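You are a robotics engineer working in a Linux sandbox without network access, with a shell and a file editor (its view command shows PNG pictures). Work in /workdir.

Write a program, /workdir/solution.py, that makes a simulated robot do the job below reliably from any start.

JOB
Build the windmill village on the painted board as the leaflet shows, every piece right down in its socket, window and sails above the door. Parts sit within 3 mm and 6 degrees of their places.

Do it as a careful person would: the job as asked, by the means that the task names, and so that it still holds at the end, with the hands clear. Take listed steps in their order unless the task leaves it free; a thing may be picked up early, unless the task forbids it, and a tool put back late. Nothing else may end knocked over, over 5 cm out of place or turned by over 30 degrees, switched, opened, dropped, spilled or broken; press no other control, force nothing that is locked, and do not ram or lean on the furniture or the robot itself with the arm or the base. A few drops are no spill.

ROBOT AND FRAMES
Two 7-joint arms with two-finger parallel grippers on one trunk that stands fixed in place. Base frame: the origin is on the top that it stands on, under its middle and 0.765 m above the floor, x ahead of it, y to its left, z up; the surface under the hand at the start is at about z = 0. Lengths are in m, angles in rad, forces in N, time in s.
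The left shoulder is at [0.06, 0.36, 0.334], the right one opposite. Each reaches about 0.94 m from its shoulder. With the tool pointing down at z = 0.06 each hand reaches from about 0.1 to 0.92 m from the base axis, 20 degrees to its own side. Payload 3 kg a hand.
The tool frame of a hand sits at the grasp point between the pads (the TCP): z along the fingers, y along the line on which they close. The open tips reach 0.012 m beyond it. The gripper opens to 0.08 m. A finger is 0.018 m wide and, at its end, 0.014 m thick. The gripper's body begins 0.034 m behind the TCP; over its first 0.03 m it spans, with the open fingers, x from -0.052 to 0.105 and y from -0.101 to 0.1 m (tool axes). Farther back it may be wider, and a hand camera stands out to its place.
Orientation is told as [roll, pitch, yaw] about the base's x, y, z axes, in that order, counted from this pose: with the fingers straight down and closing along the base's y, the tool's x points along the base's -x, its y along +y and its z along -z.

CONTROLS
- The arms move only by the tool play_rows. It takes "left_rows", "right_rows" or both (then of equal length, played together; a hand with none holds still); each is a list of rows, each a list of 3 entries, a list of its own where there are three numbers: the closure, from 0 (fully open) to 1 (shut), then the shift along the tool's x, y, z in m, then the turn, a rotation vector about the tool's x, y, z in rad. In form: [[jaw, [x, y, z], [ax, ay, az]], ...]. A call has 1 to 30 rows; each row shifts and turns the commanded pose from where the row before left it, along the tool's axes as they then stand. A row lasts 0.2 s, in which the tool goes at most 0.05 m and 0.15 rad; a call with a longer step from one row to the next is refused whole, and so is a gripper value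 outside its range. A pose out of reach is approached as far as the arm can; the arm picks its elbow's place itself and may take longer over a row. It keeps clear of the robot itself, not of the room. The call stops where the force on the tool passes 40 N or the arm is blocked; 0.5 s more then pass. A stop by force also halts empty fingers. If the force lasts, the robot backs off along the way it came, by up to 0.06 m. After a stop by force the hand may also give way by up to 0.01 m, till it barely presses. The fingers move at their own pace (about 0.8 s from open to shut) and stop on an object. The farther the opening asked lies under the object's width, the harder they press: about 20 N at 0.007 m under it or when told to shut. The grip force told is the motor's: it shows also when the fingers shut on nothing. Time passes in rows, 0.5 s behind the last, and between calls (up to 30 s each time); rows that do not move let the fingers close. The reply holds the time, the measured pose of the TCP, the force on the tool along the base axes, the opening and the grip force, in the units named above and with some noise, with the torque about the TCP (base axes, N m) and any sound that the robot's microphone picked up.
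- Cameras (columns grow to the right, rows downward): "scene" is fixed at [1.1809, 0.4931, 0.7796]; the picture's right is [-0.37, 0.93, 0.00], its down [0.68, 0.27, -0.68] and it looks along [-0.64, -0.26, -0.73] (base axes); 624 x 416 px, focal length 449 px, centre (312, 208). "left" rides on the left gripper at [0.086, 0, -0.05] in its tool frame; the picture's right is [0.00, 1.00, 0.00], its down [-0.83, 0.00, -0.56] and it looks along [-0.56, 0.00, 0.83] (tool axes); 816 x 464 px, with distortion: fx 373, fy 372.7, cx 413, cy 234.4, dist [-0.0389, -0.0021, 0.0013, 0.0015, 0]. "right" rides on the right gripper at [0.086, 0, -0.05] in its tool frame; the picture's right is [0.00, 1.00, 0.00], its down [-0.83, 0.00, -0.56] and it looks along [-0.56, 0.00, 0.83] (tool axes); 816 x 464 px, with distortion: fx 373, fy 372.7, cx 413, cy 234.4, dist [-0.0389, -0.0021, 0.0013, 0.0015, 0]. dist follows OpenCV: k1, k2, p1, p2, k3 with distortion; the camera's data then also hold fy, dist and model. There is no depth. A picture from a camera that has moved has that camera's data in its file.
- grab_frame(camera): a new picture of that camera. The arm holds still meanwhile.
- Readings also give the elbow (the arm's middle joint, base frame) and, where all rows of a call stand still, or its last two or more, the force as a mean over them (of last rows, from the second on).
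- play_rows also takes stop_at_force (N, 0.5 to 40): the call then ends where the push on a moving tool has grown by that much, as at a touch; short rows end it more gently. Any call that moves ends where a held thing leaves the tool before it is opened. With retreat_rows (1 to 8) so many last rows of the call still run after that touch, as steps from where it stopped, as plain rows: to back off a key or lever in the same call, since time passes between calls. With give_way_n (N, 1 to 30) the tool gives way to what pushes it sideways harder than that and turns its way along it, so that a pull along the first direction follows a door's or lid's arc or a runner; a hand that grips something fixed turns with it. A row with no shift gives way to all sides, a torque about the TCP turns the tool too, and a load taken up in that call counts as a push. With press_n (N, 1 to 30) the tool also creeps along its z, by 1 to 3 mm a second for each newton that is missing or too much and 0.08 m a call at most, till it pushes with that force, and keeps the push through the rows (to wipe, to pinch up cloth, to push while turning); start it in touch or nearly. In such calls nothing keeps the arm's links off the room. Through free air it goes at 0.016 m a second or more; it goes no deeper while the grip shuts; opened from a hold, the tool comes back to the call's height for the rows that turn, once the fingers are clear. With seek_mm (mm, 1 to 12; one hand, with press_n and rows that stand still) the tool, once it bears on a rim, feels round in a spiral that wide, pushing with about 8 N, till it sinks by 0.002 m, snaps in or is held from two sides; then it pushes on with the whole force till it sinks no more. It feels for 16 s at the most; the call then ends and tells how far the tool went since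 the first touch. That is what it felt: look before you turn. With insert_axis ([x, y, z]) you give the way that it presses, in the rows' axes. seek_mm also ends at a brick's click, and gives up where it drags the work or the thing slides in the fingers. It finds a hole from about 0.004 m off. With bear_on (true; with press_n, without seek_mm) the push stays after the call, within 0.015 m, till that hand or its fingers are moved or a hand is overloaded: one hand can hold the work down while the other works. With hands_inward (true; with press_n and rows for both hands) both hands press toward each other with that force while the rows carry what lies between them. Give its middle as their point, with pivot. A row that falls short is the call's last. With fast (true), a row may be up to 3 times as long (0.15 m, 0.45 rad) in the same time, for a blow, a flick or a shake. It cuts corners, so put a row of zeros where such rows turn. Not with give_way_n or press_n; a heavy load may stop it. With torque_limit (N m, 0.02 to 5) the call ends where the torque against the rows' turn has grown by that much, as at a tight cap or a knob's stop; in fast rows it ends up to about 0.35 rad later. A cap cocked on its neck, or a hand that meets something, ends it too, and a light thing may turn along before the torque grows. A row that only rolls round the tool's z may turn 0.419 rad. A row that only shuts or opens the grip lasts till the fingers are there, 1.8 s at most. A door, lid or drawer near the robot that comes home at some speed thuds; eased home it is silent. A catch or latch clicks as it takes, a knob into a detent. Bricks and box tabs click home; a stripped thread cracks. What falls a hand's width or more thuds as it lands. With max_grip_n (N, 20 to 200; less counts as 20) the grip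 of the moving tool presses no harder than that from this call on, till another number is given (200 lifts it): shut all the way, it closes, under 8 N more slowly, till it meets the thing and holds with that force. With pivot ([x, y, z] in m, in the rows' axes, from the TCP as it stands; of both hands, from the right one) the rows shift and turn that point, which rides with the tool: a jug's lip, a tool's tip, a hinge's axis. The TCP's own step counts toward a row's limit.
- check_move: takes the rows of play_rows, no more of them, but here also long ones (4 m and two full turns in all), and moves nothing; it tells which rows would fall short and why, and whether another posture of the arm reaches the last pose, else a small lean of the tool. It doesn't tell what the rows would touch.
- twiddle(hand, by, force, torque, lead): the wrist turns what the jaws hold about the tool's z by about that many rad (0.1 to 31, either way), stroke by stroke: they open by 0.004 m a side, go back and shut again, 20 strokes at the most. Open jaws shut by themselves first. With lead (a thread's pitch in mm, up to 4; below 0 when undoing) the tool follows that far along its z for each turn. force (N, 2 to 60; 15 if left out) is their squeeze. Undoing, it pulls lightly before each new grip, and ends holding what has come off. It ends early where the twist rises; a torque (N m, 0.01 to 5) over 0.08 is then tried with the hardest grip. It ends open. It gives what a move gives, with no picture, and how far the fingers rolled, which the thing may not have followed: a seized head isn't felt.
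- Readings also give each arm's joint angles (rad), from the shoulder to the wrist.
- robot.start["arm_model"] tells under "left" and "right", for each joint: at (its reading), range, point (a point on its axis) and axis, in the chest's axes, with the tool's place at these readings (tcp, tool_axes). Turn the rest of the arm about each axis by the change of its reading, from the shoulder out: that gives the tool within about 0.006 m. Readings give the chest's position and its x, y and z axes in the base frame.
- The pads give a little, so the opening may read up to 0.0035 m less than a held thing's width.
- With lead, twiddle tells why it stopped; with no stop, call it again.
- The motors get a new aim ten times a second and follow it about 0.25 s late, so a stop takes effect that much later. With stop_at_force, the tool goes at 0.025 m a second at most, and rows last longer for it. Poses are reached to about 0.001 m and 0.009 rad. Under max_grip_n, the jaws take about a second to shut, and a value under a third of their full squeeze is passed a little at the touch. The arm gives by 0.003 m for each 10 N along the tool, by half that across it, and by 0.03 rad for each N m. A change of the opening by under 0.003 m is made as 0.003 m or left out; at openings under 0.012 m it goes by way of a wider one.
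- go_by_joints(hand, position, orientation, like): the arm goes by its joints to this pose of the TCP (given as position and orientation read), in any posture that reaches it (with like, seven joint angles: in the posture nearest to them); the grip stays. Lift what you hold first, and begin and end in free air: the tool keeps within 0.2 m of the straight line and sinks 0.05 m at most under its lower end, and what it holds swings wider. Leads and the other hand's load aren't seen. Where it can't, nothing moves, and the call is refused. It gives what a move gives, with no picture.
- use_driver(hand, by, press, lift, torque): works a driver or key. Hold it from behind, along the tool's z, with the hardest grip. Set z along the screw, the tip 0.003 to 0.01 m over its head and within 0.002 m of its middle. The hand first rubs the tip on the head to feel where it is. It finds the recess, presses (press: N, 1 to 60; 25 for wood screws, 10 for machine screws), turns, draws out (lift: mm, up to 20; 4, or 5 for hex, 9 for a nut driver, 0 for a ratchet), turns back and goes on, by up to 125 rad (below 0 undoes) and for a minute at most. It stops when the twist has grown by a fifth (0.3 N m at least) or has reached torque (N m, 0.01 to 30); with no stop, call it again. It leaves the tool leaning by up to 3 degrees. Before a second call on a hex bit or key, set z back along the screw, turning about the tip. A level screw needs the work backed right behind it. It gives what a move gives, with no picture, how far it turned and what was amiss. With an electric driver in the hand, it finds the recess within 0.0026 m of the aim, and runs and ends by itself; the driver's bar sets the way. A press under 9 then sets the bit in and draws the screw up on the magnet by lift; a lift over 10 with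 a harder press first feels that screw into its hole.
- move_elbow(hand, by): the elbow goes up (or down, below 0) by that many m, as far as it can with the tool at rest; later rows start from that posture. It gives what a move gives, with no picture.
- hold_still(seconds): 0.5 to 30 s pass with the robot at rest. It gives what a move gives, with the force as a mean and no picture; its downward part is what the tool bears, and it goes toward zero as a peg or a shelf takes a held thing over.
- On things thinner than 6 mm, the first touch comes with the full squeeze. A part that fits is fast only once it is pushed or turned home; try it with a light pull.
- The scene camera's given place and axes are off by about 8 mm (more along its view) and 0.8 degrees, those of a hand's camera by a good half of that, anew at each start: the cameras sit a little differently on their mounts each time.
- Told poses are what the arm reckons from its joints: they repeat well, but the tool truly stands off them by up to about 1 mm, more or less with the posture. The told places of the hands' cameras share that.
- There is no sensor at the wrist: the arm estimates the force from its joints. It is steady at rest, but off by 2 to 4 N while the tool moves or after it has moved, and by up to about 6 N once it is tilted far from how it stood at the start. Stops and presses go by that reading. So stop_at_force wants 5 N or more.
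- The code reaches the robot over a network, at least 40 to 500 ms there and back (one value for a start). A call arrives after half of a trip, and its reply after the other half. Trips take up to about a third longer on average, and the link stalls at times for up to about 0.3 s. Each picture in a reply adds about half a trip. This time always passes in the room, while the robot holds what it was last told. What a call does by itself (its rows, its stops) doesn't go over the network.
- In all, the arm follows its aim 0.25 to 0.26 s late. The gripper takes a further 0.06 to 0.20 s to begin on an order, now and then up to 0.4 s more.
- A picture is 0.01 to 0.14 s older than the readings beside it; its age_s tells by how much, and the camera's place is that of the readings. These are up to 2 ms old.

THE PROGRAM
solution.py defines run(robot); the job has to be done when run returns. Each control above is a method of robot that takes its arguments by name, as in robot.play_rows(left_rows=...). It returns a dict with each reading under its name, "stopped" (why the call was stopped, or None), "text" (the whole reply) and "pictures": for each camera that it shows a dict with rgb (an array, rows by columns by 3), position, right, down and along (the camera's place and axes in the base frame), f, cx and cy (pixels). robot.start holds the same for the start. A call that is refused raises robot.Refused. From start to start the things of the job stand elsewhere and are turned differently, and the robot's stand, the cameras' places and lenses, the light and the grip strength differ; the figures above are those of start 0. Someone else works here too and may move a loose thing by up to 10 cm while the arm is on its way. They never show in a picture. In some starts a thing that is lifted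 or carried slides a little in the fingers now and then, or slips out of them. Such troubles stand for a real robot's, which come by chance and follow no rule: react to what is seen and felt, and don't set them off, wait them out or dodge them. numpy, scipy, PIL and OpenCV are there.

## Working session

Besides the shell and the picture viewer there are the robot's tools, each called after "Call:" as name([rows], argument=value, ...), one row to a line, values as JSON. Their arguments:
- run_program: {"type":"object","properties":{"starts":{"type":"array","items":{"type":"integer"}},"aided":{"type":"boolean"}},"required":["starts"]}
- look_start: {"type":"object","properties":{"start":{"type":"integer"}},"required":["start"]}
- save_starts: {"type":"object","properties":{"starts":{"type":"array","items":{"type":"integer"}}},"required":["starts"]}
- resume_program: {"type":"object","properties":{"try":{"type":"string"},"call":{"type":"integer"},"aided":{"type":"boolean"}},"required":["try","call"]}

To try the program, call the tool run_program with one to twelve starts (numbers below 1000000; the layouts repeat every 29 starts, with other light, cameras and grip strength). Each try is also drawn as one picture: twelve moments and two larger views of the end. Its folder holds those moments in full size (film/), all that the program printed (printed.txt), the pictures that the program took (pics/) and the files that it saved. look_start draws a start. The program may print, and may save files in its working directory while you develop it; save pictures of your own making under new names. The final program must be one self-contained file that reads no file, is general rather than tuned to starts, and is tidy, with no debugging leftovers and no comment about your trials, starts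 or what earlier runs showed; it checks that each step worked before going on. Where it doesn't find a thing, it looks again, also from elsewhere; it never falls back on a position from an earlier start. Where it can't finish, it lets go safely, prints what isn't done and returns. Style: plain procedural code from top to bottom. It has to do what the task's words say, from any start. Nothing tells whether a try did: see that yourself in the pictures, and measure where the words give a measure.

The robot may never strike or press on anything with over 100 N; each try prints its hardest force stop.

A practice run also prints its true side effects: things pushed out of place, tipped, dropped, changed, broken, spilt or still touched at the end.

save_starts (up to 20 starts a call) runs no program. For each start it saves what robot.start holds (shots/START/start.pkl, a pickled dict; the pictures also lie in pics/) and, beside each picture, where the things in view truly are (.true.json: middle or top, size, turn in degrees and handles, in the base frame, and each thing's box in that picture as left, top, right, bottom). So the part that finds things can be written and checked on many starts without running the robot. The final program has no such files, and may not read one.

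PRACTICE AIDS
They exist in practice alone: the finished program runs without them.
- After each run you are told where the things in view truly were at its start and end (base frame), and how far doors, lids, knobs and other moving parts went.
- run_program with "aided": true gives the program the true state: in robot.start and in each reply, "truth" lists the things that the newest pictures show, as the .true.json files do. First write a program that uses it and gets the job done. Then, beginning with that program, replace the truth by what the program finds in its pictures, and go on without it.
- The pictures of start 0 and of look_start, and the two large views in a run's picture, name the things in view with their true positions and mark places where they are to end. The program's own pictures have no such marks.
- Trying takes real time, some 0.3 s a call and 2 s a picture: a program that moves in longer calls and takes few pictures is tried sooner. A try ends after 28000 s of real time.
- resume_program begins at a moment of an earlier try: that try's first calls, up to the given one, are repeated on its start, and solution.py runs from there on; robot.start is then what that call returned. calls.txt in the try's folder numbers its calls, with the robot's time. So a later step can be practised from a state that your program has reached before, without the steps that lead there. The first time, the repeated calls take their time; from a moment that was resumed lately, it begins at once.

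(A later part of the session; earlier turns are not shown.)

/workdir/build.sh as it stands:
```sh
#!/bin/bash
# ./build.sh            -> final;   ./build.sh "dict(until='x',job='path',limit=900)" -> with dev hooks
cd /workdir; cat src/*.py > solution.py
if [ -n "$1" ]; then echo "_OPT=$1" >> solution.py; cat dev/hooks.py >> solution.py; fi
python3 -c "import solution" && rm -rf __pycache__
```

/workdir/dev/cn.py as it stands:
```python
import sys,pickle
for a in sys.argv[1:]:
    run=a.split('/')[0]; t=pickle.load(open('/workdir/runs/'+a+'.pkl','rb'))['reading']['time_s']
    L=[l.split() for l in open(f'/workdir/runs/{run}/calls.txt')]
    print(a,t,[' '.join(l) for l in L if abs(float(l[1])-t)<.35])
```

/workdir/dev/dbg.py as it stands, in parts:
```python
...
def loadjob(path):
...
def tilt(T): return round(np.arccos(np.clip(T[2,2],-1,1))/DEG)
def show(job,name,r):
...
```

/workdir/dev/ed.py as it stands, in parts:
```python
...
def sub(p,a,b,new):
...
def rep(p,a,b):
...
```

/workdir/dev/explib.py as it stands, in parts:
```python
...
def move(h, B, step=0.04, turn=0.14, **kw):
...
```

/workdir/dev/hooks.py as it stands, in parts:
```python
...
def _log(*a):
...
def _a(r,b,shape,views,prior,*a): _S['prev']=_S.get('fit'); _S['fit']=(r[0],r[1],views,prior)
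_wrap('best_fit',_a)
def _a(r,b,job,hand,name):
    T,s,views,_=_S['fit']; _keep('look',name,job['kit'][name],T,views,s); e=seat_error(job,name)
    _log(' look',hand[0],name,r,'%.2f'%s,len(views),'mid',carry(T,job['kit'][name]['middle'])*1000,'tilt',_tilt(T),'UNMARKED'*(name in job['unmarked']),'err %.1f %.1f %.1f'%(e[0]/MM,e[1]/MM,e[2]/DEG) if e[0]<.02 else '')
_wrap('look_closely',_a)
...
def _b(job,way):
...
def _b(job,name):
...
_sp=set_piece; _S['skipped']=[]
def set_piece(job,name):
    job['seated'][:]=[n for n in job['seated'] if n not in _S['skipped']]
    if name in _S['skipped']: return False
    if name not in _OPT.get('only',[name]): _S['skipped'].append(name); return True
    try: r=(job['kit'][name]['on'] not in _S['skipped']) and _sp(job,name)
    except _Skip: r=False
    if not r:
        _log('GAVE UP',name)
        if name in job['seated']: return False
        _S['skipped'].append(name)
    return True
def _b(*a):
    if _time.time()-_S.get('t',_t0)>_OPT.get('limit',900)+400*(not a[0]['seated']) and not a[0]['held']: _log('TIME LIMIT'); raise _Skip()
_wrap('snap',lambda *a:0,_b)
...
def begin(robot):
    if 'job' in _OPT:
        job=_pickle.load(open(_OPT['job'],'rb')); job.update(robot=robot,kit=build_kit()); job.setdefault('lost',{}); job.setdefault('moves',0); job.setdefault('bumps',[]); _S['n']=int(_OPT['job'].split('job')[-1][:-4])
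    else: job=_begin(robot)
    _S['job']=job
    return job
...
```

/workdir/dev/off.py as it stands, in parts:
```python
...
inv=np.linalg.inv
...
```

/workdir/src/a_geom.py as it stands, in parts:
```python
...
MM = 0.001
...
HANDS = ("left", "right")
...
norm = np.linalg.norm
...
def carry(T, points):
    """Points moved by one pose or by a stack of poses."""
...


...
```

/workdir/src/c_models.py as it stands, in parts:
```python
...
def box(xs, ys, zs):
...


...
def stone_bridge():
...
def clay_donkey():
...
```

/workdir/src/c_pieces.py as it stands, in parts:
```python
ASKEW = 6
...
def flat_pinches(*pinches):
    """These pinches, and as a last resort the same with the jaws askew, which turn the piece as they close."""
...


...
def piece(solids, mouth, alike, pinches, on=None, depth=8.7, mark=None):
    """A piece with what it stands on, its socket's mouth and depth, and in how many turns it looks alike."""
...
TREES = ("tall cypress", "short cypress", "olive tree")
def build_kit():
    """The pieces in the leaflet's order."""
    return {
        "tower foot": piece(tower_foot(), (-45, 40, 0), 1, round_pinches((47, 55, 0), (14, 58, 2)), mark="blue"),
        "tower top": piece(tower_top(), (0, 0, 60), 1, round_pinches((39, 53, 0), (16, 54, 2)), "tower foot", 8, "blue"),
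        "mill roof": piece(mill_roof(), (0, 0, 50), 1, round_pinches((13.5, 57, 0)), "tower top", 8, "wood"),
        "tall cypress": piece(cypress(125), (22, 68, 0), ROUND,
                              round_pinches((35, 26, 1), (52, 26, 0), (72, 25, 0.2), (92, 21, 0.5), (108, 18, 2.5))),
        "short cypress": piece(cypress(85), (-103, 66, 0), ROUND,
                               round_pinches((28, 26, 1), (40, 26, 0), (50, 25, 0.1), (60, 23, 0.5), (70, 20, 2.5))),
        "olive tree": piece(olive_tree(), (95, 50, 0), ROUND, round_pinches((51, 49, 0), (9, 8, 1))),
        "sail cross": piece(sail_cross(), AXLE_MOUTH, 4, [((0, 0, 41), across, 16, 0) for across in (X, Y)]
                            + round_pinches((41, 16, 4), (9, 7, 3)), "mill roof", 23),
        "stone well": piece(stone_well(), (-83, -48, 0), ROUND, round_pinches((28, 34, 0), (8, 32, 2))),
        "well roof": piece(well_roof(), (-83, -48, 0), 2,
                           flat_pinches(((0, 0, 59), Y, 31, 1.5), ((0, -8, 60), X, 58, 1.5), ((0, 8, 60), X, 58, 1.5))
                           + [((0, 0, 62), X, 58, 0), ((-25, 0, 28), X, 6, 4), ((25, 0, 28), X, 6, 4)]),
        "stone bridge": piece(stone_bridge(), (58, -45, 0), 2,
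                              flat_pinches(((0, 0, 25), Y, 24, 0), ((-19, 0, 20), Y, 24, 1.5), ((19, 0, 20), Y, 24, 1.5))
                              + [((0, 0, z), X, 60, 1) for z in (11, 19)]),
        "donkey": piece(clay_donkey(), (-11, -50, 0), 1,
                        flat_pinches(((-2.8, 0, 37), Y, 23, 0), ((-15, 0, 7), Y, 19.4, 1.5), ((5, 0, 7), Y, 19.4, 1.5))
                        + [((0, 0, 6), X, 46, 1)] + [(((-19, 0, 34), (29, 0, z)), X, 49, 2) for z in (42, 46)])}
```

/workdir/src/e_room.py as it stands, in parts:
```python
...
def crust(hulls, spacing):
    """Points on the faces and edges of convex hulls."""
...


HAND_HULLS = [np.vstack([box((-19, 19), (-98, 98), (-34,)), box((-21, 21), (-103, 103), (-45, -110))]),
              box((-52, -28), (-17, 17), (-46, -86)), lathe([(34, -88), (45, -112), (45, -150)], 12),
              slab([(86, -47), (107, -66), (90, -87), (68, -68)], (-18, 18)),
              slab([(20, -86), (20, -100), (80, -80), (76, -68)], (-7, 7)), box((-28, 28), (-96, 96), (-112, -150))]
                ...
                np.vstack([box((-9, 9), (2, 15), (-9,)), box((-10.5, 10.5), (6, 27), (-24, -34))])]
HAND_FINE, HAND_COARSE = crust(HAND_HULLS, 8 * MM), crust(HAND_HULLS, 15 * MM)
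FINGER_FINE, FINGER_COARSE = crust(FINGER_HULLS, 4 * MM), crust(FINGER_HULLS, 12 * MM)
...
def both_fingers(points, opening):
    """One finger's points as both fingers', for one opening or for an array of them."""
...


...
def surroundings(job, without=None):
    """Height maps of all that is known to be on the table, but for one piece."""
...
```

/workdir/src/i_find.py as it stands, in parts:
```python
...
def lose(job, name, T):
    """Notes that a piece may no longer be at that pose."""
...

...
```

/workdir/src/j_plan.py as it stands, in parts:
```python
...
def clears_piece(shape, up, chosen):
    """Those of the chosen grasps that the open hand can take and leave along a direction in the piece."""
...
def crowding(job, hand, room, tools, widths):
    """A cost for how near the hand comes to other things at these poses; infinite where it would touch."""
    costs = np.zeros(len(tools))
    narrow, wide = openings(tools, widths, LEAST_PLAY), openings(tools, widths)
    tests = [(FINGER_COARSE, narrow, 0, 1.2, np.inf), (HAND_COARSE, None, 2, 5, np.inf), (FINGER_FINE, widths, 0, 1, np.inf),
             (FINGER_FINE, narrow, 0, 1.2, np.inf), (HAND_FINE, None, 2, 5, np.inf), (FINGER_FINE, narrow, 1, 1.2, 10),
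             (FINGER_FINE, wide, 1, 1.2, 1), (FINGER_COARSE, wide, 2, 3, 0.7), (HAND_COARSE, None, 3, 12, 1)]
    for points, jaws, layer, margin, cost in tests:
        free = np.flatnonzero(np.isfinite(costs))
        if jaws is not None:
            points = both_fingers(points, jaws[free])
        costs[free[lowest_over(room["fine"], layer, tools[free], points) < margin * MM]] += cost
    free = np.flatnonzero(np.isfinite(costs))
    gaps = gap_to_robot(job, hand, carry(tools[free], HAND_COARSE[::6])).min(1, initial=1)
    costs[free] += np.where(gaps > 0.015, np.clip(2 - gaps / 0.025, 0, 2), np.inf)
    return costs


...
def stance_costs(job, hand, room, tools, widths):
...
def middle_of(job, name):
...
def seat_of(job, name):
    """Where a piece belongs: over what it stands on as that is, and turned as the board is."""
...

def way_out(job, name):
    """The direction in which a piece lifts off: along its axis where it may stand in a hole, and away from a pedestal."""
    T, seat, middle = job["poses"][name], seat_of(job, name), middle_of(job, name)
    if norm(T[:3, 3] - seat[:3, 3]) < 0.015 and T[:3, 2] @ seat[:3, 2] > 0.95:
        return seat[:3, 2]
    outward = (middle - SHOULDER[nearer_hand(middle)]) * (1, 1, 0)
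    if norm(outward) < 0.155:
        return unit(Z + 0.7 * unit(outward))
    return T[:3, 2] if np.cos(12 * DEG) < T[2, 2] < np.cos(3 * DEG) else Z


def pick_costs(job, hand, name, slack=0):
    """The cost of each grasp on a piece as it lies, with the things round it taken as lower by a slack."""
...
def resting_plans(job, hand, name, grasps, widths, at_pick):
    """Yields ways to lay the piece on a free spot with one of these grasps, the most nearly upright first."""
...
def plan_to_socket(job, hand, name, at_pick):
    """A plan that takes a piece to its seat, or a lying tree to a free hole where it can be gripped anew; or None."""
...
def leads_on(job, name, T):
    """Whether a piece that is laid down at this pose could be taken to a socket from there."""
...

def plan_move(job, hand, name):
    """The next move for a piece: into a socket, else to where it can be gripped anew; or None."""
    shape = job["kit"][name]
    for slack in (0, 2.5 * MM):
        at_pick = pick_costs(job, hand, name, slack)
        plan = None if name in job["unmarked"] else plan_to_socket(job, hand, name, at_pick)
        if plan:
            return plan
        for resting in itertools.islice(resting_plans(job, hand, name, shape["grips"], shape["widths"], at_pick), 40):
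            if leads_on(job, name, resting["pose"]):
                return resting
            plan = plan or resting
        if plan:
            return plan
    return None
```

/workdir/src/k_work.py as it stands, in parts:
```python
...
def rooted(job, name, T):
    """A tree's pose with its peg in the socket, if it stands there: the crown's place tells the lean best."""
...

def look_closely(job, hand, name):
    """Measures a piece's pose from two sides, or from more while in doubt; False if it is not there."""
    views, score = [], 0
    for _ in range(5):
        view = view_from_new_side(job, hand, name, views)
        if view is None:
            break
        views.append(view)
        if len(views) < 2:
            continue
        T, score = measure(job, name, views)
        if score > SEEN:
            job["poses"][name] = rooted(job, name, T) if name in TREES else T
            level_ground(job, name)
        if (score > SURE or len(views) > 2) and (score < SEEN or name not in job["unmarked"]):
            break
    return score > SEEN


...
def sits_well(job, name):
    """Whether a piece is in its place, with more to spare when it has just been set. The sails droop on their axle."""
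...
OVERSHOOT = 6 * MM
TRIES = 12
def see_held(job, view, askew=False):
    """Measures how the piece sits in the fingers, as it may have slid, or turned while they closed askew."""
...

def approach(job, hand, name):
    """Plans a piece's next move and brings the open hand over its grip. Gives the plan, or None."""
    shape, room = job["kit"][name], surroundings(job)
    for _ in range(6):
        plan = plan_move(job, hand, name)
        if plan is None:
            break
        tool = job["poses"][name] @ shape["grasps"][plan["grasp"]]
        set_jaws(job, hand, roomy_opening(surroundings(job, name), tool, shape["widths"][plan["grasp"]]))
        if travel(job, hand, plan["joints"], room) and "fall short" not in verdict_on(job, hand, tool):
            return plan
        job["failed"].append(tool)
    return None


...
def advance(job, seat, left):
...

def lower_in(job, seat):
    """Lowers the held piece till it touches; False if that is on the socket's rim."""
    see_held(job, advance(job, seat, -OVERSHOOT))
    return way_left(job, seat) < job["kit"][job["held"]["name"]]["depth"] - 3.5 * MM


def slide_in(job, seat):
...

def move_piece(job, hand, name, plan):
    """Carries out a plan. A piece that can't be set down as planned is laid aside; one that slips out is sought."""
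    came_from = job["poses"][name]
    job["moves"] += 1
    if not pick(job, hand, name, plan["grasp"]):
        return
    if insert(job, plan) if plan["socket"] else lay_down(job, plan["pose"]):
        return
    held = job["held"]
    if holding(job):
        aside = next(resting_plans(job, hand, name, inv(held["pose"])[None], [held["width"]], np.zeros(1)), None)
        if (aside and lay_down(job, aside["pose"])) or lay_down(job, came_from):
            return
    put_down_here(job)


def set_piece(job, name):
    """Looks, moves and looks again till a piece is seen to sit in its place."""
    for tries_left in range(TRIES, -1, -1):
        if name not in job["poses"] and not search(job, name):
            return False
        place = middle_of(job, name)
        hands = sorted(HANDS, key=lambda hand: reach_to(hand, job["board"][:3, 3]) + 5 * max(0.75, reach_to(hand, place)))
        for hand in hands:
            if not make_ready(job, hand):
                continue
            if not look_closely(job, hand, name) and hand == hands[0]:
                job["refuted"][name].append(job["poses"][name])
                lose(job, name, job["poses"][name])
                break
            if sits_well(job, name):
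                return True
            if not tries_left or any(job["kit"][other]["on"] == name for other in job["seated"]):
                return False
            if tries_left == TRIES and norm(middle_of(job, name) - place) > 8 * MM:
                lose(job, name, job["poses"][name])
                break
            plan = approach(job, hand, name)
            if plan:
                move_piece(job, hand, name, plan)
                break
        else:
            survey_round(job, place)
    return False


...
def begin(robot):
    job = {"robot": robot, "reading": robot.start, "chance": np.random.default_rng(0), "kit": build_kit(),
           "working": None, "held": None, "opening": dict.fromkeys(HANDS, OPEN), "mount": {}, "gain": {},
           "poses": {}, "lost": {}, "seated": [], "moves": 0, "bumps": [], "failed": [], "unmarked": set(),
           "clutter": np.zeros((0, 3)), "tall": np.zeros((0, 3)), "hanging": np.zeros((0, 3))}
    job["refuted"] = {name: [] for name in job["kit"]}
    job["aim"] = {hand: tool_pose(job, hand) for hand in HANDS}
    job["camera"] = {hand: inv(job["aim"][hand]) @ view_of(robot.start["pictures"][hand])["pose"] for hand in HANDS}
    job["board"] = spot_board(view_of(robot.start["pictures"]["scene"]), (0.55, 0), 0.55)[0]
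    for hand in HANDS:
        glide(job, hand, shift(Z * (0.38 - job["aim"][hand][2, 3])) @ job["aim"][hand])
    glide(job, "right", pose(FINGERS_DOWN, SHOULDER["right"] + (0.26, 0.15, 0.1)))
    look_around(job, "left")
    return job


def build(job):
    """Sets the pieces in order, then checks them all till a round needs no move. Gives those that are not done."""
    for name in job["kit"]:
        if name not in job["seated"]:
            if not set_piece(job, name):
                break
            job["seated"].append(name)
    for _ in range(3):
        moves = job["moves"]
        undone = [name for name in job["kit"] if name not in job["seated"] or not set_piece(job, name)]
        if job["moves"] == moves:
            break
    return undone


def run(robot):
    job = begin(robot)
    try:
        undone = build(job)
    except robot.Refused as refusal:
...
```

View /workdir/v/a.png

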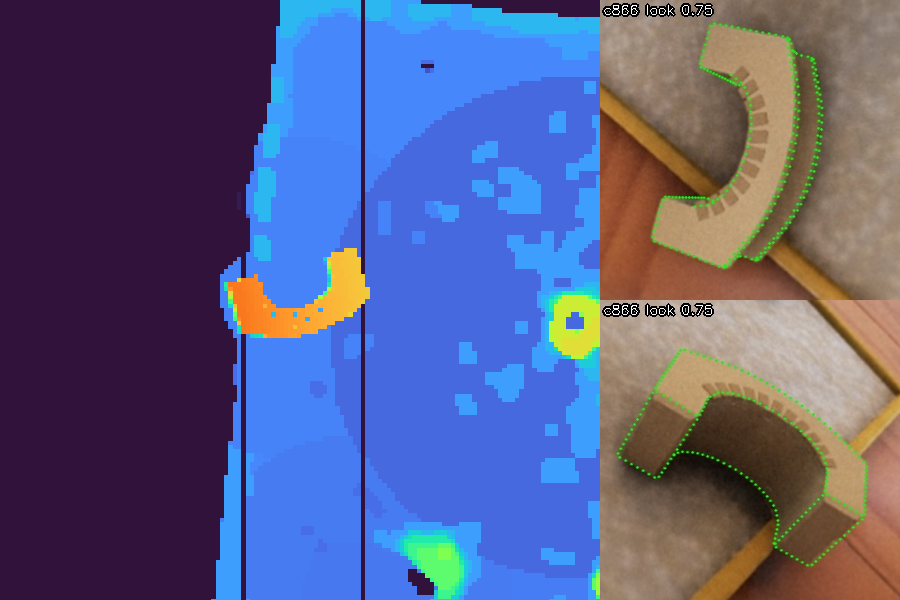

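```bash
cd /workdir; for d in runs/02[0145]_*; do echo "# $d"; awk '/== well roof/{f=1} f' $d/log.txt 2>/dev/null | grep -E "plan . (stone bridge|donkey|well roof)|look . well roof.*err" | sed -E 's/^ *[0-9]+ //; s/mid \[[^]]*\]//; s/at \[[^]]*\]//; s/look . well roof True [0-9. ]+/WR /; s/plan . //; s/ +/ /g' | cut -d' ' -f2- | tr '\n' ';' | cut -c1-420; echo; done; cat dev/t15.py
```

```text
# runs/020_start46
well roof w 58 tilts 22 22;WR tilt 0 err 0.3 0.3 0.4;donkey w 49 tilts 28 27;donkey w 49 tilts 28 27;donkey w 49 tilts 28 27;donkey w 49 tilts 27 27;donkey w 49 tilts 28 27;WR tilt 0 err 0.5 0.1 0.4;

# runs/020_start51
well roof w 58 tilts 11 68;WR tilt 9 err 1.2 0.8 9.4;well roof w 58 tilts 36 45;WR tilt 0 err 0.7 0.2 0.4;WR tilt 0 err 0.4 0.5 0.4;

# runs/020_start59
well roof w 58 tilts 39 38;WR tilt 1 err 0.4 0.3 0.6;stone bridge w 60 tilts 10 0;donkey w 49 tilts 32 33;donkey w 49 tilts 28 28;donkey w 49 tilts 28 28;donkey w 49 tilts 20 68;WR tilt 1 err 0.4 0.1 0.7;

# runs/020_start65
stone bridge w 24 tilts 13 23;donkey w 49 tilts 22 23;

# runs/021_start32
well roof w 58 tilts 30 60;WR tilt 9 err 0.7 0.5 9.2;well roof w 58 tilts 36 45;WR tilt 0 err 0.3 0.2 0.3;stone bridge w 60 tilts 15 15;WR tilt 0 err 0.3 0.2 0.2;WR tilt 0 err 0.3 0.2 0.3;

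# runs/021_start33
well roof w 58 tilts 25 53;WR tilt 10 err 0.9 0.5 9.8;well roof w 58 tilts 25 15;WR tilt 0 err 0.6 0.2 0.5;stone bridge w 60 tilts 38 38;stone bridge w 24 tilts 15 15;donkey w 49 tilts 75 75;WR tilt 0 err 0.7 0.4 0.2;

# runs/021_start34
well roof w 58 tilts 23 23;WR tilt 0 err 0.3 -0.0 0.4;donkey w 49 tilts 68 68;WR tilt 0 err 0.0 -0.0 0.2;

# runs/021_start49
well roof w 58 tilts 23 22;WR tilt 10 err 1.2 0.4 9.9;well roof w 58 tilts 35 45;WR tilt 9 err 0.8 0.3 9.5;well roof w 58 tilts 32 22;WR tilt 10 err 1.3 0.5 9.9;well roof w 58 tilts 28 37;WR tilt 10 err 1.2 0.5 9.8;well roof w 58 tilts 35 45;WR tilt 1 err 0.2 0.0 0.5;stone bridge w 60 tilts 15 15;look r well roof False 0.46 3 tilt 1 err 0.2 0.0 0.5;

# runs/024_start34
well roof w 58 tilts 0 0;WR tilt 0 err 0.5 0.2 0.2;well roof w 58 tilts 0 0;WR tilt 0 err 0.3 0.1 0.4;well roof w 58 tilts 0 0;WR tilt 0 err 0.2 -0.1 0.9;well roof w 58 tilts 0 0;WR tilt 1 err 0.4 -0.1 0.8;well roof w 58 tilts 1 0;WR tilt 0 err 0.4 0.3 0.6;well roof w 58 tilts 0 0;WR tilt 9 err 0.8 0.4 9.4;well roof w 58 tilts 2 8;WR tilt 9 err 0.8 0.4 9.5;well roof w 58 tilts 2 8;WR tilt 10 err 1.3 0.2 9.9;well roof

# runs/024_start35
well roof w 58 tilts 0 0;WR tilt 0 err 0.5 0.9 0.5;well roof w 58 tilts 0 0;WR tilt 10 err 1.2 0.5 10.1;well roof w 58 tilts 3 8;WR tilt 10 err 1.3 0.3 9.9;well roof w 58 tilts 2 7;WR tilt 9 err 1.0 0.7 9.3;well roof w 58 tilts 2 7;WR tilt 0 err 0.2 0.2 0.7;well roof w 58 tilts 0 0;WR tilt 10 err 1.2 0.4 9.9;well roof w 58 tilts 2 8;WR tilt 1 err 0.2 0.3 0.4;well roof w 58 tilts 1 0;WR tilt 9 err 1.0 0.5 9.5;well roo

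# runs/024_start37
well roof w 58 tilts 0 0;WR tilt 1 err 0.4 0.1 0.7;well roof w 58 tilts 1 0;WR tilt 1 err 0.5 0.1 1.4;well roof w 58 tilts 1 0;WR tilt 1 err 0.4 0.0 1.2;well roof w 58 tilts 1 0;WR tilt 9 err 0.6 0.6 9.2;well roof w 58 tilts 2 8;WR tilt 9 err 0.9 0.5 9.5;well roof w 58 tilts 2 8;WR tilt 9 err 0.9 0.5 9.4;well roof w 58 tilts 2 8;WR tilt 1 err 0.4 0.1 0.7;well roof w 58 tilts 1 0;WR tilt 10 err 0.9 0.3 9.4;well roof w

# runs/024_start51
well roof w 58 tilts 11 67;WR tilt 0 err 0.5 -0.0 0.5;well roof w 58 tilts 0 0;WR tilt 1 err 0.6 0.0 1.2;well roof w 58 tilts 1 0;WR tilt 9 err 0.8 0.4 9.3;well roof w 58 tilts 2 8;WR tilt 9 err 0.9 0.4 9.4;well roof w 58 tilts 2 8;WR tilt 1 err 0.2 -0.0 0.6;well roof w 58 tilts 1 0;WR tilt 9 err 0.9 0.4 9.5;well roof w 58 tilts 2 8;WR tilt 9 err 0.9 0.4 9.4;well roof w 58 tilts 2 8;WR tilt 1 err 0.5 -0.1 0.6;stone b

# runs/025_start104
well roof w 58 tilts 30 30;WR tilt 0 err 0.2 0.4 0.5;donkey w 49 tilts 68 67;WR tilt 0 err 0.4 0.2 0.4;

# runs/025_start107
well roof w 58 tilts 23 23;WR tilt 10 err 0.9 0.8 9.6;well roof w 58 tilts 40 30;WR tilt 9 err 1.2 0.7 9.4;well roof w 58 tilts 36 45;WR tilt 0 err 0.6 0.3 0.3;stone bridge w 60 tilts 8 7;WR tilt 1 err 1.2 0.7 9.9;well roof w 58 tilts 25 15;WR tilt 1 err 0.3 0.4 1.5;WR tilt 2 err 0.1 0.3 2.0;

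# runs/025_start109
well roof w 58 tilts 11 67;WR tilt 9 err 0.7 0.4 8.8;well roof w 58 tilts 21 30;WR tilt 0 err 0.4 0.2 0.4;stone bridge w 60 tilts 7 7;donkey w 49 tilts 68 68;donkey w 49 tilts 68 68;WR tilt 1 err 0.9 0.6 9.2;well roof w 58 tilts 43 52;WR tilt 0 err 0.4 0.5 0.2;WR tilt 1 err 0.3 0.2 0.8;

# runs/025_start88
well roof w 58 tilts 40 37;WR tilt 1 err 0.5 0.3 0.7;stone bridge w 60 tilts 18 15;stone bridge w 60 tilts 18 15;stone bridge w 60 tilts 18 15;donkey w 49 tilts 67 68;WR tilt 0 err 0.6 0.2 0.4;

"""t15.py RUN jobN lo hi : which lean of the well roof each picture supports"""
import sys; sys.path.insert(0,'/workdir/dev')
from dbg import *
run=sys.argv[1];job=loadjob(f'{run}/job{sys.argv[2]}.pkl');name='well roof';sh=job['kit'][name];seat=seat_of(job,name)
fs=sorted((int(f.split('/')[-1].split('_')[0]),f) for f in glob.glob(f'/workdir/runs/{run}/pics/*.png'))
out=[]
for k,f in fs:
    if not int(sys.argv[3])<=k<=int(sys.argv[4]): continue
    hand=f.split('_')[-1][:-4];v=loadpic(f,job['mount'][hand]);v['gain']=job['gain'][hand];v['tool']=np.eye(4)
    if not in_sight(v,carry(seat,sh['points'][:50]),[]).mean()>.7 or norm(v['pose'][:3,3]-seat[:3,3])>.4: continue
    v=tied_to_board(job,v);s=[]
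    for a in (-9,0,9):
        T=seat@turn(X*a*DEG);s.append(best_fit(sh,[v],belief(T,T,.7,.7),neighbours(job,name,T[:3,3]),job['chance'],1)[1])
    if max(s)>.55: out.append('%d:%s'%(k,'-0+'[np.argmax(s)] if np.sort(s)[2]-np.sort(s)[1]>.05 else '?'))
print(' '.join(out))
```

```bash
cd /workdir; for r in 025_start107 025_start109; do awk '/== stone bridge/{f++} /== donkey/{if(f)exit} f' runs/$r/log.txt | cut -c6-110; done; ls runs/025_start107/*.pkl runs/025_start109/*.pkl | xargs -n1 basename | tr '\n' ' '
```

```text
c1141 == stone bridge
c1150  look l stone bridge True 0.76 2 mid [808.6 161.8  24.6] tilt 0  
c1150   plan l stone bridge w 60 at [-0.   0.8 24.9] tilts 8 7
c1182    touch [ 0.  -0.4  1.3]
c1184    release at -0.2 -0.6 1.0 0.2 0.1 -180.0
c1195  look r stone bridge True 0.77 2 mid [628.5 -91.7  26.7] tilt 0  err 0.7 0.9 0.5
c866 == stone bridge
c874  look l stone bridge True 0.80 2 mid [176.6 299.3  21.3] tilt 10  
c874   plan l rest [509.3 382.6] t0 w 24 at [-21.3   0.   25.5] tilts 12 22
c877   approach True refused 0 no-clear 2
c892    REFUSED go_by_joints it found no way there; nothing [1.24, 0.13, -1.0, 2.79, -2.83, -0.51, -0.05]
c899    touch [520.7 401.4  27.5]
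c907  look l stone bridge True 0.79 2 mid [509.9 382.8  16.8] tilt 0  
c907   plan l stone bridge w 60 at [ 0.   0.8 24.9] tilts 7 7
c927    held True 0.65 0.65 d -0.2 0.2 0.5 -0.0 3.7 0.0 w 59.2
c933    touch [-0.1 -0.   1.7]
c935    held True 0.59 0.65 d 0.8 -0.1 -1.9 -0.1 -5.9 -0.1 w 59.2
c935    release at -0.1 -1.9 3.6 0.1 -8.6 -179.6
c948  look l stone bridge True 0.75 2 mid [491.2 228.7  26.7] tilt 0  err 0.7 0.8 0.7
job1141.pkl job1195.pkl job1508.pkl job1515.pkl job1522.pkl job1529.pkl job1536.pkl job1545.pkl job1553.pkl job1644.pkl job1655.pkl job1718.pkl job1724.pkl job1732.pkl job1739.pkl job1747.pkl job1754.pkl job1762.pkl job1770.pkl job1777.pkl job1785.pkl job1792.pkl job323.pkl job444.pkl job489.pkl job554.pkl job713.pkl job763.pkl job81.pkl job849.pkl job952.pkl scan271.pkl stop346.pkl job1097.pkl job1109.pkl job1118.pkl job1125.pkl job1134.pkl job1141.pkl job1149.pkl job1558.pkl job1565.pkl job1620.pkl job1628.pkl job1638.pkl job1645.pkl job1653.pkl job1661.pkl job1669.pkl job1677.pkl job1685.pkl job2085.pkl job2092.pkl job2098.pkl job2106.pkl job282.pkl job341.pkl job383.pkl job455.pkl job553.pkl job628.pkl job687.pkl job738.pkl job78.pkl job866.pkl job948.pkl scan1206.pkl scan1343.pkl scan1558.pkl scan1733.pkl scan1870.pkl scan2085.pkl scan241.pkl stop996.pkl 
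```

```bash
cd /workdir/dev; python3 t15.py 025_start107 1141 1220 1340; python3 t15.py 025_start109 866 930 1200; python3 cn.py 025_start107/job1141 025_start107/job1195 025_start109/job866 025_start109/job948;  cd ..; awk '$1>=1190 && $1<=1222' runs/025_start107/calls.txt | cut -c1-70; ls runs/025_start107/pics | grep png | sort -n | awk -F_ '$1>1230 && $1<1320' | tr '\n' ' '
```

```text
1221:0 1225:0 1278:-
932:0 936:0 984:0 1022:- 1027:- 1087:- 1090:- 1093:- 1096:- 1100:- 1103:- 1106:- 1109:- 1112:- 1115:- 1118:- 1121:- 1124:- 1127:- 1141:- 1162:- 1166:- 1169:- 1172:- 1175:- 1181:- 1185:- 1188:- 1192:- 1197:-
025_start107/job1141 1943.2 ['1155 1943.2 s hold_still']
025_start107/job1195 2046.3 ['1210 2046.3 s hold_still']
025_start109/job866 1184.0 ['878 1184.0 s hold_still', '879 1184.2 s grab_frame']
025_start109/job948 1312.0 ['966 1312.0 s hold_still', '967 1312.2 s grab_frame']
1190 2007.8 s hold_still
1191 2008.3 s grab_frame
1192 2010.0 s play_rows
1193 2011.2 s play_rows
1194 2012.4 s play_rows
1195 2013.6 s play_rows
1196 2015.1 s hold_still
1197 2015.5 s grab_frame
1198 2019.7 s play_rows
1199 2021.1 s hold_still
1200 2021.6 s grab_frame
1201 2024.2 s play_rows
1202 2026.2 s play_rows
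1203 2029.9 s go_by_joints
1204 2033.5 s go_by_joints
1205 2036.3 s go_by_joints
1206 2038.8 s go_by_joints
1207 2040.2 s hold_still
1208 2040.7 s grab_frame
1209 2044.8 s go_by_joints
1210 2046.3 s hold_still
1211 2046.9 s grab_frame
1212 2050.3 s go_by_joints
1213 2053.1 s go_by_joints
1214 2056.6 s go_by_joints
1215 2059.4 s go_by_joints
1216 2060.8 s hold_still
1217 2061.2 s grab_frame
1218 2066.5 s go_by_joints
1219 2068.0 s hold_still
1220 2068.5 s grab_frame
1221 2071.5 s go_by_joints
1222 2073.1 s hold_still
1231_left.png 1234_left.png 1240_left.png 1245_left.png 1248_left.png 1253_left.png 1261_left.png 1267_left.png 1270_left.png 1278_right.png 1281_right.png 1287_left.png 1290_left.png 1293_left.png 1300_left.png 1308_left.png 1311_left.png 1316_left.png 
```

```bash
cd /workdir/dev; python3 - <<'E'
from ed import *
sub('c_pieces.py','        "stone bridge": piece(',None,'''        "stone bridge": piece(stone_bridge(), (58, -45, 0), 2,
                              flat_pinches(((0, 0, 25), Y, 24, 0), ((-19, 0, 20), Y, 24, 1.5), ((19, 0, 20), Y, 24, 1.5))
                              + [((0, 0, z), X, 60, 3) for z in (11, 19)] + [((0, y, 25), Z, 12.5, 5) for y in (-6, 6)]),
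        "donkey": piece(clay_donkey(), (-11, -50, 0), 1,
                        flat_pinches(((-2.8, 0, 37), Y, 23, 0), ((-15, 0, 7), Y, 19.4, 1.5), ((5, 0, 7), Y, 19.4, 1.5))
                        + [((0, 0, 6), X, 46, 1), ((20, 0, 47), Y, 8, 4)]
                        + [(((-19, 0, 34), (29, 0, z)), X, 49, 2) for z in (42, 46)])}


''')
rep('e_room.py','HAND_FINE, HAND_COARSE = crust(HAND_HULLS, 8 * MM), crust(HAND_HULLS, 15 * MM)','HAND_DENSE, HAND_FINE, HAND_COARSE = (crust(HAND_HULLS, spacing * MM) for spacing in (3, 8, 15))')
rep('e_room.py','box((-21, 21), (-103, 103), (-45, -110))]),','box((-21, 21), (-101, 101), (-42,)),\n                         box((-21, 21), (-104, 104), (-110,))]),')
sub('j_plan.py','    tests = [(FINGER_COARSE, narrow','    for points, jaws','''    closest = (1, 3) if job["tight"] else (2, 5)
    tests = [(FINGER_COARSE, narrow, 0, 1.2, np.inf), (HAND_COARSE, None, *closest, np.inf),
             (FINGER_FINE, widths, 0, 1, np.inf), (FINGER_FINE, narrow, 0, 1.2, np.inf),
             (HAND_FINE, None, *closest, np.inf), (FINGER_FINE, narrow, 1, 1.2, 10), (FINGER_FINE, wide, 1, 1.2, 1),
             (FINGER_COARSE, wide, 2, 3, 0.7), (HAND_COARSE, None, 3, 12, 1)]
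    tests += [(HAND_DENSE, None, 1, 3, np.inf), (HAND_DENSE, None, 1, 6, 3), (HAND_FINE, None, 2, 3, 3)] * job["tight"]
''')
sub('j_plan.py','def plan_move(',None,'''def plan_move(job, hand, name):
    """The next move for a piece: into a socket, else to where it can be gripped anew; or None.

    The margins round the hand are cut down only where nothing else leads on."""
    shape, aside = job["kit"][name], None
    for slack in (0, 2.5 * MM):
        for trial in (job, dict(job, tight=True)):
            at_pick = pick_costs(trial, hand, name, slack)
            plan = None if name in job["unmarked"] else plan_to_socket(trial, hand, name, at_pick)
            if plan:
                return plan
            for plan in itertools.islice(resting_plans(trial, hand, name, shape["grips"], shape["widths"], at_pick), 40):
                if leads_on(trial, name, plan["pose"]):
                    return plan
                aside = aside or plan
        if aside:
            break
    return aside


''')
rep('k_work.py','"failed": [], "unmarked": set(),','"failed": [], "unmarked": set(), "tight": False,')
E
sed -i "s/job.setdefault('bumps',\[\]);/job.setdefault('bumps',[]); job.setdefault('tight',False);/" dbg.py hooks.py
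cat > t21.py <<'E'
from dbg import *
job=loadjob('025_start104/noplan866.pkl');name='stone bridge'
t=time.time();show(job,name,plan_move(job,'left',name));print(time.time()-t)
job=loadjob('025_start107/job1195.pkl');name='donkey';sh=job['kit'][name];print(job['board'],middle_of(job,name))
seat=seat_of(job,name);room=surroundings(job,name)
P=np.vstack([carry(T,job['kit'][n]['points']) for n,T in job['poses'].items() if n!=name]);names=np.concatenate([[n]*len(job['kit'][n]['points']) for n in job['poses'] if n!=name]);tree=cKDTree(P)
ch=clears_piece(sh,Z,np.flatnonzero(sh['costs']<ASKEW))
for tight in (False,True):
  for hand in HANDS:
    c=stance_costs(dict(job,tight=tight),hand,room,seat@sh['grasps'][ch],sh['widths'][ch])
    for k in np.argsort(c)[:8]:
        if np.isfinite(c[k]):
            G=sh['grasps'][ch[k]];d,i=tree.query(carry(seat@G,np.vstack([HAND_DENSE,both_fingers(FINGER_FINE,sh['widths'][ch[k]]+.005)])),distance_upper_bound=.02)
            print(tight,hand,round(c[k]+sh['costs'][ch[k]],1),sh['widths'][ch[k]],G[:3,3]*1000,180-tilt(G),G[:3,0],round(d.min()*1000,1),names[i[d.argmin()]])
for hand in HANDS: t=time.time();show(job,name,plan_move(job,hand,name));print(time.time()-t)
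E
python3 t21.py
```

```text
stone bridge -> rest [579.89 433.8 ] t90 w 12 at [ 0.  6. 25.] tilts 13 8
2.2274813652038574
[[ 0.   -1.    0.    0.58]
 [ 1.    0.    0.   -0.15]
 [-0.    0.    1.    0.02]
 [ 0.    0.    0.    1.  ]] [0.76 0.06 0.04]
False right 7.8 0.008 [26.74 -0.   52.17] 53 [-0.61  0.    0.79] 8.6 olive tree
False right 7.2 0.008 [24.76 -0.   50.65] 53 [-0.61  0.    0.79] 7.7 sail cross
True right 7.8 0.008 [26.74 -0.   52.17] 53 [-0.61  0.    0.79] 8.6 olive tree
True right 7.2 0.008 [24.76 -0.   50.65] 53 [-0.61  0.    0.79] 7.7 sail cross
True right 8.9 0.008 [24.24  0.   51.24] 45 [ 0.71  0.   -0.71] 3.7 sail cross
True right 9.5 0.008 [26.01  0.   53.01] 45 [ 0.71  0.   -0.71] 6.2 sail cross
True right 11.0 0.008 [26.01 -0.   53.01] 45 [-0.71  0.    0.71] 6.2 sail cross
True right 10.4 0.008 [24.24 -0.   51.24] 45 [-0.71  0.    0.71] 3.7 sail cross
True right 10.6 0.008 [22.38 -0.   48.83] 53 [-0.61  0.    0.79] 5.5 sail cross
True right 13.5 0.008 [20.  0. 47.] 53 [-0.61  0.    0.79] 4.1 sail cross
donkey -> rest [501.4 233.7] t0 w 49 at [ 5.  0. 38.] tilts 23 22
30.41556167602539
donkey -> donkey w 8 at [24.76 -0.   50.65] tilts 53 53
0.9158976078033447
```

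```bash
cd /workdir/dev; python3 - <<'E'
from ed import *
rep('j_plan.py','''def way_out(job, name):''','''def rider_on(job, name):
    """The piece that sits in this one's socket, or None."""
    for other, T in job["poses"].items():
        if job["kit"][other]["on"] == name and norm((T - seat_of(job, other))[:3, 3]) < 0.015:
            return other
    return None


def way_out(job, name):''')
rep('j_plan.py','def plan_move(job, hand, name):','def plan_move(job, hand, name, seating=True):')
rep('j_plan.py','plan = None if name in job["unmarked"] else plan_to_socket(trial, hand, name, at_pick)','plan = seating and name not in job["unmarked"] and plan_to_socket(trial, hand, name, at_pick)')
rep('k_work.py','''def look_closely(job, hand, name):''','''def note_pose(job, name, T):
    """Takes a new pose of a piece, and with it of those that it carries."""
    rider = rider_on(job, name)
    if rider:
        note_pose(job, rider, T @ inv(job["poses"][name]) @ job["poses"][rider])
    job["poses"][name] = T


def look_closely(job, hand, name):''')
rep('k_work.py','job["poses"][name] = rooted(job, name, T) if name in TREES else T','note_pose(job, name, rooted(job, name, T) if name in TREES else T)')
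rep('k_work.py','def approach(job, hand, name):','def approach(job, hand, name, seating):')
rep('k_work.py','plan = plan_move(job, hand, name)','plan = plan_move(job, hand, name, seating)')
sub('k_work.py','def lower_in(','    return way_left','''def lower_in(job, seat):
    """Lowers the held piece till it touches; False if that is on the socket's rim.

    Once the well roof stands, which a jolt may tip, pieces stop just short of the socket's floor."""
    see_held(job, advance(job, seat, 2 * MM if "well roof" in job["seated"] else -OVERSHOOT))
''')
sub('k_work.py','def move_piece(','    came_from','''def move_piece(job, hand, name, plan):
    """Carries out a plan. A piece that can't be set down as planned is laid aside; one that slips out is sought."""
''')
sub('k_work.py','def set_piece(','    """Looks, moves','''def make_move(job, hand, name, seating=True):
    """Moves a piece towards its seat, or first lays aside the uppermost one that it carries; False if there is no way."""
    rider = rider_on(job, name)
    if rider:
        return look_closely(job, hand, rider) and make_move(job, hand, rider, False)
    plan = approach(job, hand, name, seating)
    if plan:
        job["seated"].discard(name)
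        move_piece(job, hand, name, plan)
    return bool(plan)


def set_piece(job, name):
''')
sub('k_work.py','            if sits_well(job, name):','        else:\n            survey_round','''            if sits_well(job, name):
                job["seated"].add(name)
                return True
            if not tries_left:
                return False
            if tries_left == TRIES and name not in job["seated"] and norm(middle_of(job, name) - place) > 8 * MM:
                lose(job, name, job["poses"][name])
                break
            if make_move(job, hand, name):
                break
''')
rep('k_work.py','"seated": [],','"seated": set(),')
sub('k_work.py','def build(job):','def run(','''def build(job):
    """Sets the pieces in order, then checks them all till a round needs no move. Gives those that are not done."""
    for _ in range(4):
        moves, undone = job["moves"], []
        for name, shape in job["kit"].items():
            waits = undone and (name not in job["seated"] or shape["on"] in undone)
            if waits or not set_piece(job, name):
                undone.append(name)
        if job["moves"] == moves:
            break
    return undone


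''')
os.chdir('/workdir/dev')
sub('hooks.py','def set_piece(job,name):','def _b(*a):\n    if _time.time()-_S','''def set_piece(job,name):
    if name in _S['skipped']: return True
    if name not in _OPT.get('only',[name]): _S['skipped'].append(name); return True
    try: r=(job['kit'][name]['on'] not in _S['skipped']) and _sp(job,name)
    except _Skip: r=False
    if not r:
        _log('GAVE UP',name); print('GAVE UP',name)
        _S['skipped'].append(name)
    return True
''')
rep('hooks.py',"def _a(r,b,job,hand,name):\n    if not r:\n","def _a(r,b,job,hand,name,*a):\n    if not r:\n")
rep('hooks.py',"def _a(r,b,job,hand,name):\n    if len(job['failed'])","def _a(r,b,job,hand,name,*a):\n    if len(job['failed'])")
rep('hooks.py',"job.setdefault('tight',False);","job.setdefault('tight',False); job['seated']=set(job['seated']);")
rep('dbg.py',"job.setdefault('tight',False);","job.setdefault('tight',False); job['seated']=set(job['seated']);")
E
cd ..; grep -n '"seated"' src/*.py; cat src/h_stereo.py | sed -n 38,129p; sed -n 140,173p src/g_board.py
```

```text
src/i_find.py:216:            if name not in job["seated"] and norm(spots[:, :2] - T[:2, 3], axis=1).min() < 0.13:
src/j_plan.py:240:    spare = [tree for tree in TREES if name in TREES and tree != name and tree not in job["seated"]]
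src/k_work.py:90:    if shape["mark"] and name not in job["seated"]:
src/k_work.py:95:    if name not in job["seated"]:
src/k_work.py:149:    limit = 5 if name in job["seated"] or name == "sail cross" else 3.5
src/k_work.py:306:    see_held(job, advance(job, seat, 2 * MM if "well roof" in job["seated"] else -OVERSHOOT))
src/k_work.py:394:        job["seated"].discard(name)
src/k_work.py:414:                job["seated"].add(name)
src/k_work.py:418:            if tries_left == TRIES and name not in job["seated"] and norm(middle_of(job, name) - place) > 8 * MM:
src/k_work.py:433:           "poses": {}, "lost": {}, "seated": set(), "moves": 0, "bumps": [], "failed": [], "unmarked": set(), "tight": False,
src/k_work.py:451:            waits = undone and (name not in job["seated"] or shape["on"] in undone)
src/k_work.py:465:        undone = [name for name in job["kit"] if name not in job["seated"]]


def cross_of_views(job, hand, room, aside):
    """A picture from where the camera is, and one from a little way to each side."""
    views = [snap(job, hand)]
    middle, joints = job["aim"][hand], joints_of(job, hand)
    for way in (X, Y, -X, -Y):
        tools = np.array([shift(views[0]["pose"][:3, :3] @ way * aside * share) @ middle for share in (1, 0.6, -0.5)])
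        free = in_free_air(tools, room, carried_points(job, hand))
        found = best_posture(job, hand, tools[free], np.array([0, 2, 4])[free], room, joints)
        if found and travel(job, hand, found[1], room):
            views.append(snap(job, hand))
    return views


def off_robot(job, hand, cloud, margin):
    """The part of a cloud that is not the robot itself."""
    own = gap_to_balls(cloud[:, :3], arm_balls(hand, link_frames(hand, joints_of(job, hand))), ARM_BALLS[:, 4])
    return cloud[(gap_to_robot(job, hand, cloud[:, :3]) > margin) & (own > 0.06)]


def note_tall_things(job, points):
    """Keeps points of things that stand high over the table, thickened for safety.

    What is higher than the leaflet is taken to spread out from a narrower foot, as flowers do from a jug,
    and to go on behind the side that shows."""
    points = (points[:, None] + box((-0.008, 0, 0.008), (-0.008, 0, 0.008), (0.008,))).reshape(-1, 3)
    job["tall"] = points = points[thin_out(points, 4 * MM)]
    if (points[:, 2] > 0.32).any():
        foot = np.r_[np.median(points[points[:, 2] > 0.32, :2], axis=0), 0.15]
        high = (points[:, 2] > 0.29) & (norm((points - foot)[:, :2], axis=1) < 0.2)
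        crown, behind = points[high], unit((foot - job["board"][:3, 3]) * (1, 1, 0))
        job["tall"] = np.vstack([points[~high], crown + 0.45 * (foot - crown)])
        job["hanging"] = np.vstack([crown + depth * behind for depth in np.arange(0, 0.13, 0.02)]
                                   + [crown + share * (foot - crown) - 0.06 * Z for share in (0, 0.2, 0.35)])


def tall_points(job, hand, cameras, room):
    """Points of what stands high over the table, seen from one of these camera poses."""
    if not bring_camera(job, hand, cameras, np.maximum(0, cameras[:, 2, 1]), room):
        return np.zeros((0, 3))
    views = cross_of_views(job, hand, room, 0.03)
    cloud = sweep(views, [views[0]["pose"] @ shift(Z / nearness) for nearness in np.arange(0.1, 7, 0.06)])[:, :3]
    near = norm(cloud[:, :2] - job["board"][:2, 3], axis=1) < 0.65
    cloud = off_robot(job, hand, cloud[near & (cloud[:, 2] > 0.15) & (cloud[:, 2] < HEADROOM - 0.1)], 0.03)
    cloud = cloud[thin_out(cloud, 6 * MM)]
    return cloud[cKDTree(cloud).query_ball_point(cloud, 0.02, return_length=True) > 7]


def look_around(job, hand):
    """From high over the board, maps what stands behind and beside it, and the tallest thing from two more sides."""
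    unknown = box(np.arange(0.2, 1.1, 0.01), np.arange(-0.7, 0.7, 0.01), (0.27,))
    room = surroundings(dict(job, tall=unknown))
    yaw = np.arctan2(job["board"][1, 0], job["board"][0, 0]) / DEG
    points = np.zeros((0, 3))
    for azimuth in (35, 85, 140):
        ways = [bearing(yaw + azimuth + a, elevation) for a in (-8, 0, 8) for elevation in (18, 25)]
        eyes = carry(job["board"], box((0, 0.1), (-0.1, 0), (0.42, 0.47)))
        cameras = np.vstack([camera_poses(eye, ways, (0,)) for eye in eyes])
        points = np.vstack([points, tall_points(job, hand, cameras, room)])
    for aside in (-20, 20):
        if (points[:, 2] > 0.3).any():
            target = np.r_[np.median(points[points[:, 2] > 0.3, :2], axis=0), 0.4]
            azimuth = np.arctan2(*(target - job["board"][:3, 3])[1::-1]) / DEG + aside
            ways = [bearing(azimuth + a, elevation) for a in (-8, 0, 8) for elevation in (8, 16, 24)]
            points = np.vstack([points, tall_points(job, hand, camera_poses(target, ways, (0.4, 0.46, 0.52)), room)])
    note_tall_things(job, points)


def reach_to(hand, point):
    return norm(point[:2] - SHOULDER[hand][:2])


def nearer_hand(point):
    return min(HANDS, key=lambda hand: reach_to(hand, point))


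def scan(job, hand, target):
    """Views of the table round a point from above, and the coloured points that they give; or None."""
    room = surroundings(job)
    cameras = camera_poses(target, bearings((60, 70, 80, 90)), (0.3, 0.35))
    costs = 20 * (1 + cameras[:, 2, 2]) + 15 * norm(cameras[:, :3, 3] - target, axis=1)
    if not bring_camera(job, hand, cameras, costs, room):
        return None
    views = cross_of_views(job, hand, room, 0.035)
    height = views[0]["pose"][2, 3]
    cloud = sweep(views, [shift(Z * (height - 1 / nearness))
                          for nearness in np.linspace(1 / (height + 0.012), 1 / (height - 0.14), 130)])
    cloud = cloud[norm(cloud[:, :2] - target[:2], axis=1) < 0.27]
    return views, off_robot(job, hand, cloud[thin_out(cloud[:, :3], 1.5 * MM)], 0.004)


def calibrate(job, hand):
    """Looks at the board from several sides to learn how the hand's camera sits and how it tints colours."""
    room = surroundings(job)
    views = []
    for x, y, distance in ((0, 0, 0.25), (-0.07, -0.03, 0.2), (0.07, -0.03, 0.2), (0, 0, 0.34), (0, -0.07, 0.22),
                           (-0.07, 0.04, 0.26), (0.07, 0.04, 0.26), (0, 0, 0.18)):
        target = carry(job["board"], (x, y, 0))
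        cameras = camera_poses(target, bearings((55, 72, 90)), distance + np.array([0, 0.07, 0.14]))
        far = 20 * (norm(cameras[:, :3, 3] - target, axis=1) - distance)
        costs = far + 8 * (1 + cameras[:, 2, 2])
        if views:
            traces = np.einsum("nij,kij->nk", cameras[:, :3, :3], np.array([view["pose"][:3, :3] for view in views]))
            costs = far - 4 * np.minimum(1.2, np.arccos(np.clip((traces.max(1) - 1) / 2, -1, 1)))
        if bring_camera(job, hand, cameras, costs, room):
            views.append(snap(job, hand))
    if len(views) < 5:
        return False
    board, score = spot_board(views[0], job["board"][:3, 3], 0.27)
    solved = solve_mount(views, board) if score > 0.3 else None
    if solved is None:
        return False
    job["mount"][hand], views, board = solved
    if "paint" not in job:
        learn_board(job, views, spot_board(views[0], board[:3, 3], 0.18)[0] @ shift(Z * (board[2, 3] - BOARD_HEIGHT)))
    lawn = np.median([from_above(view, board, BOARD_HALF * MM, 2 * MM) for view in views], axis=(0, 1, 2))
    job["gain"][hand] = np.float32((178, 190, 118) / lawn)
    return True


def make_ready(job, hand):
    take_turn(job, hand)
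    return hand in job["mount"] or calibrate(job, hand) or calibrate(job, hand)
```

```bash
cd /workdir; rm -rf runs/025_start*/{pics,ov} runs/025_start*/scan*.pkl runs/0{26,27,28,29,30,31,33}_*; ./build.sh "dict(limit=800,quiet=2,total=3600,hard=2)"; du -sh .
```

```text
2.0G	.
```

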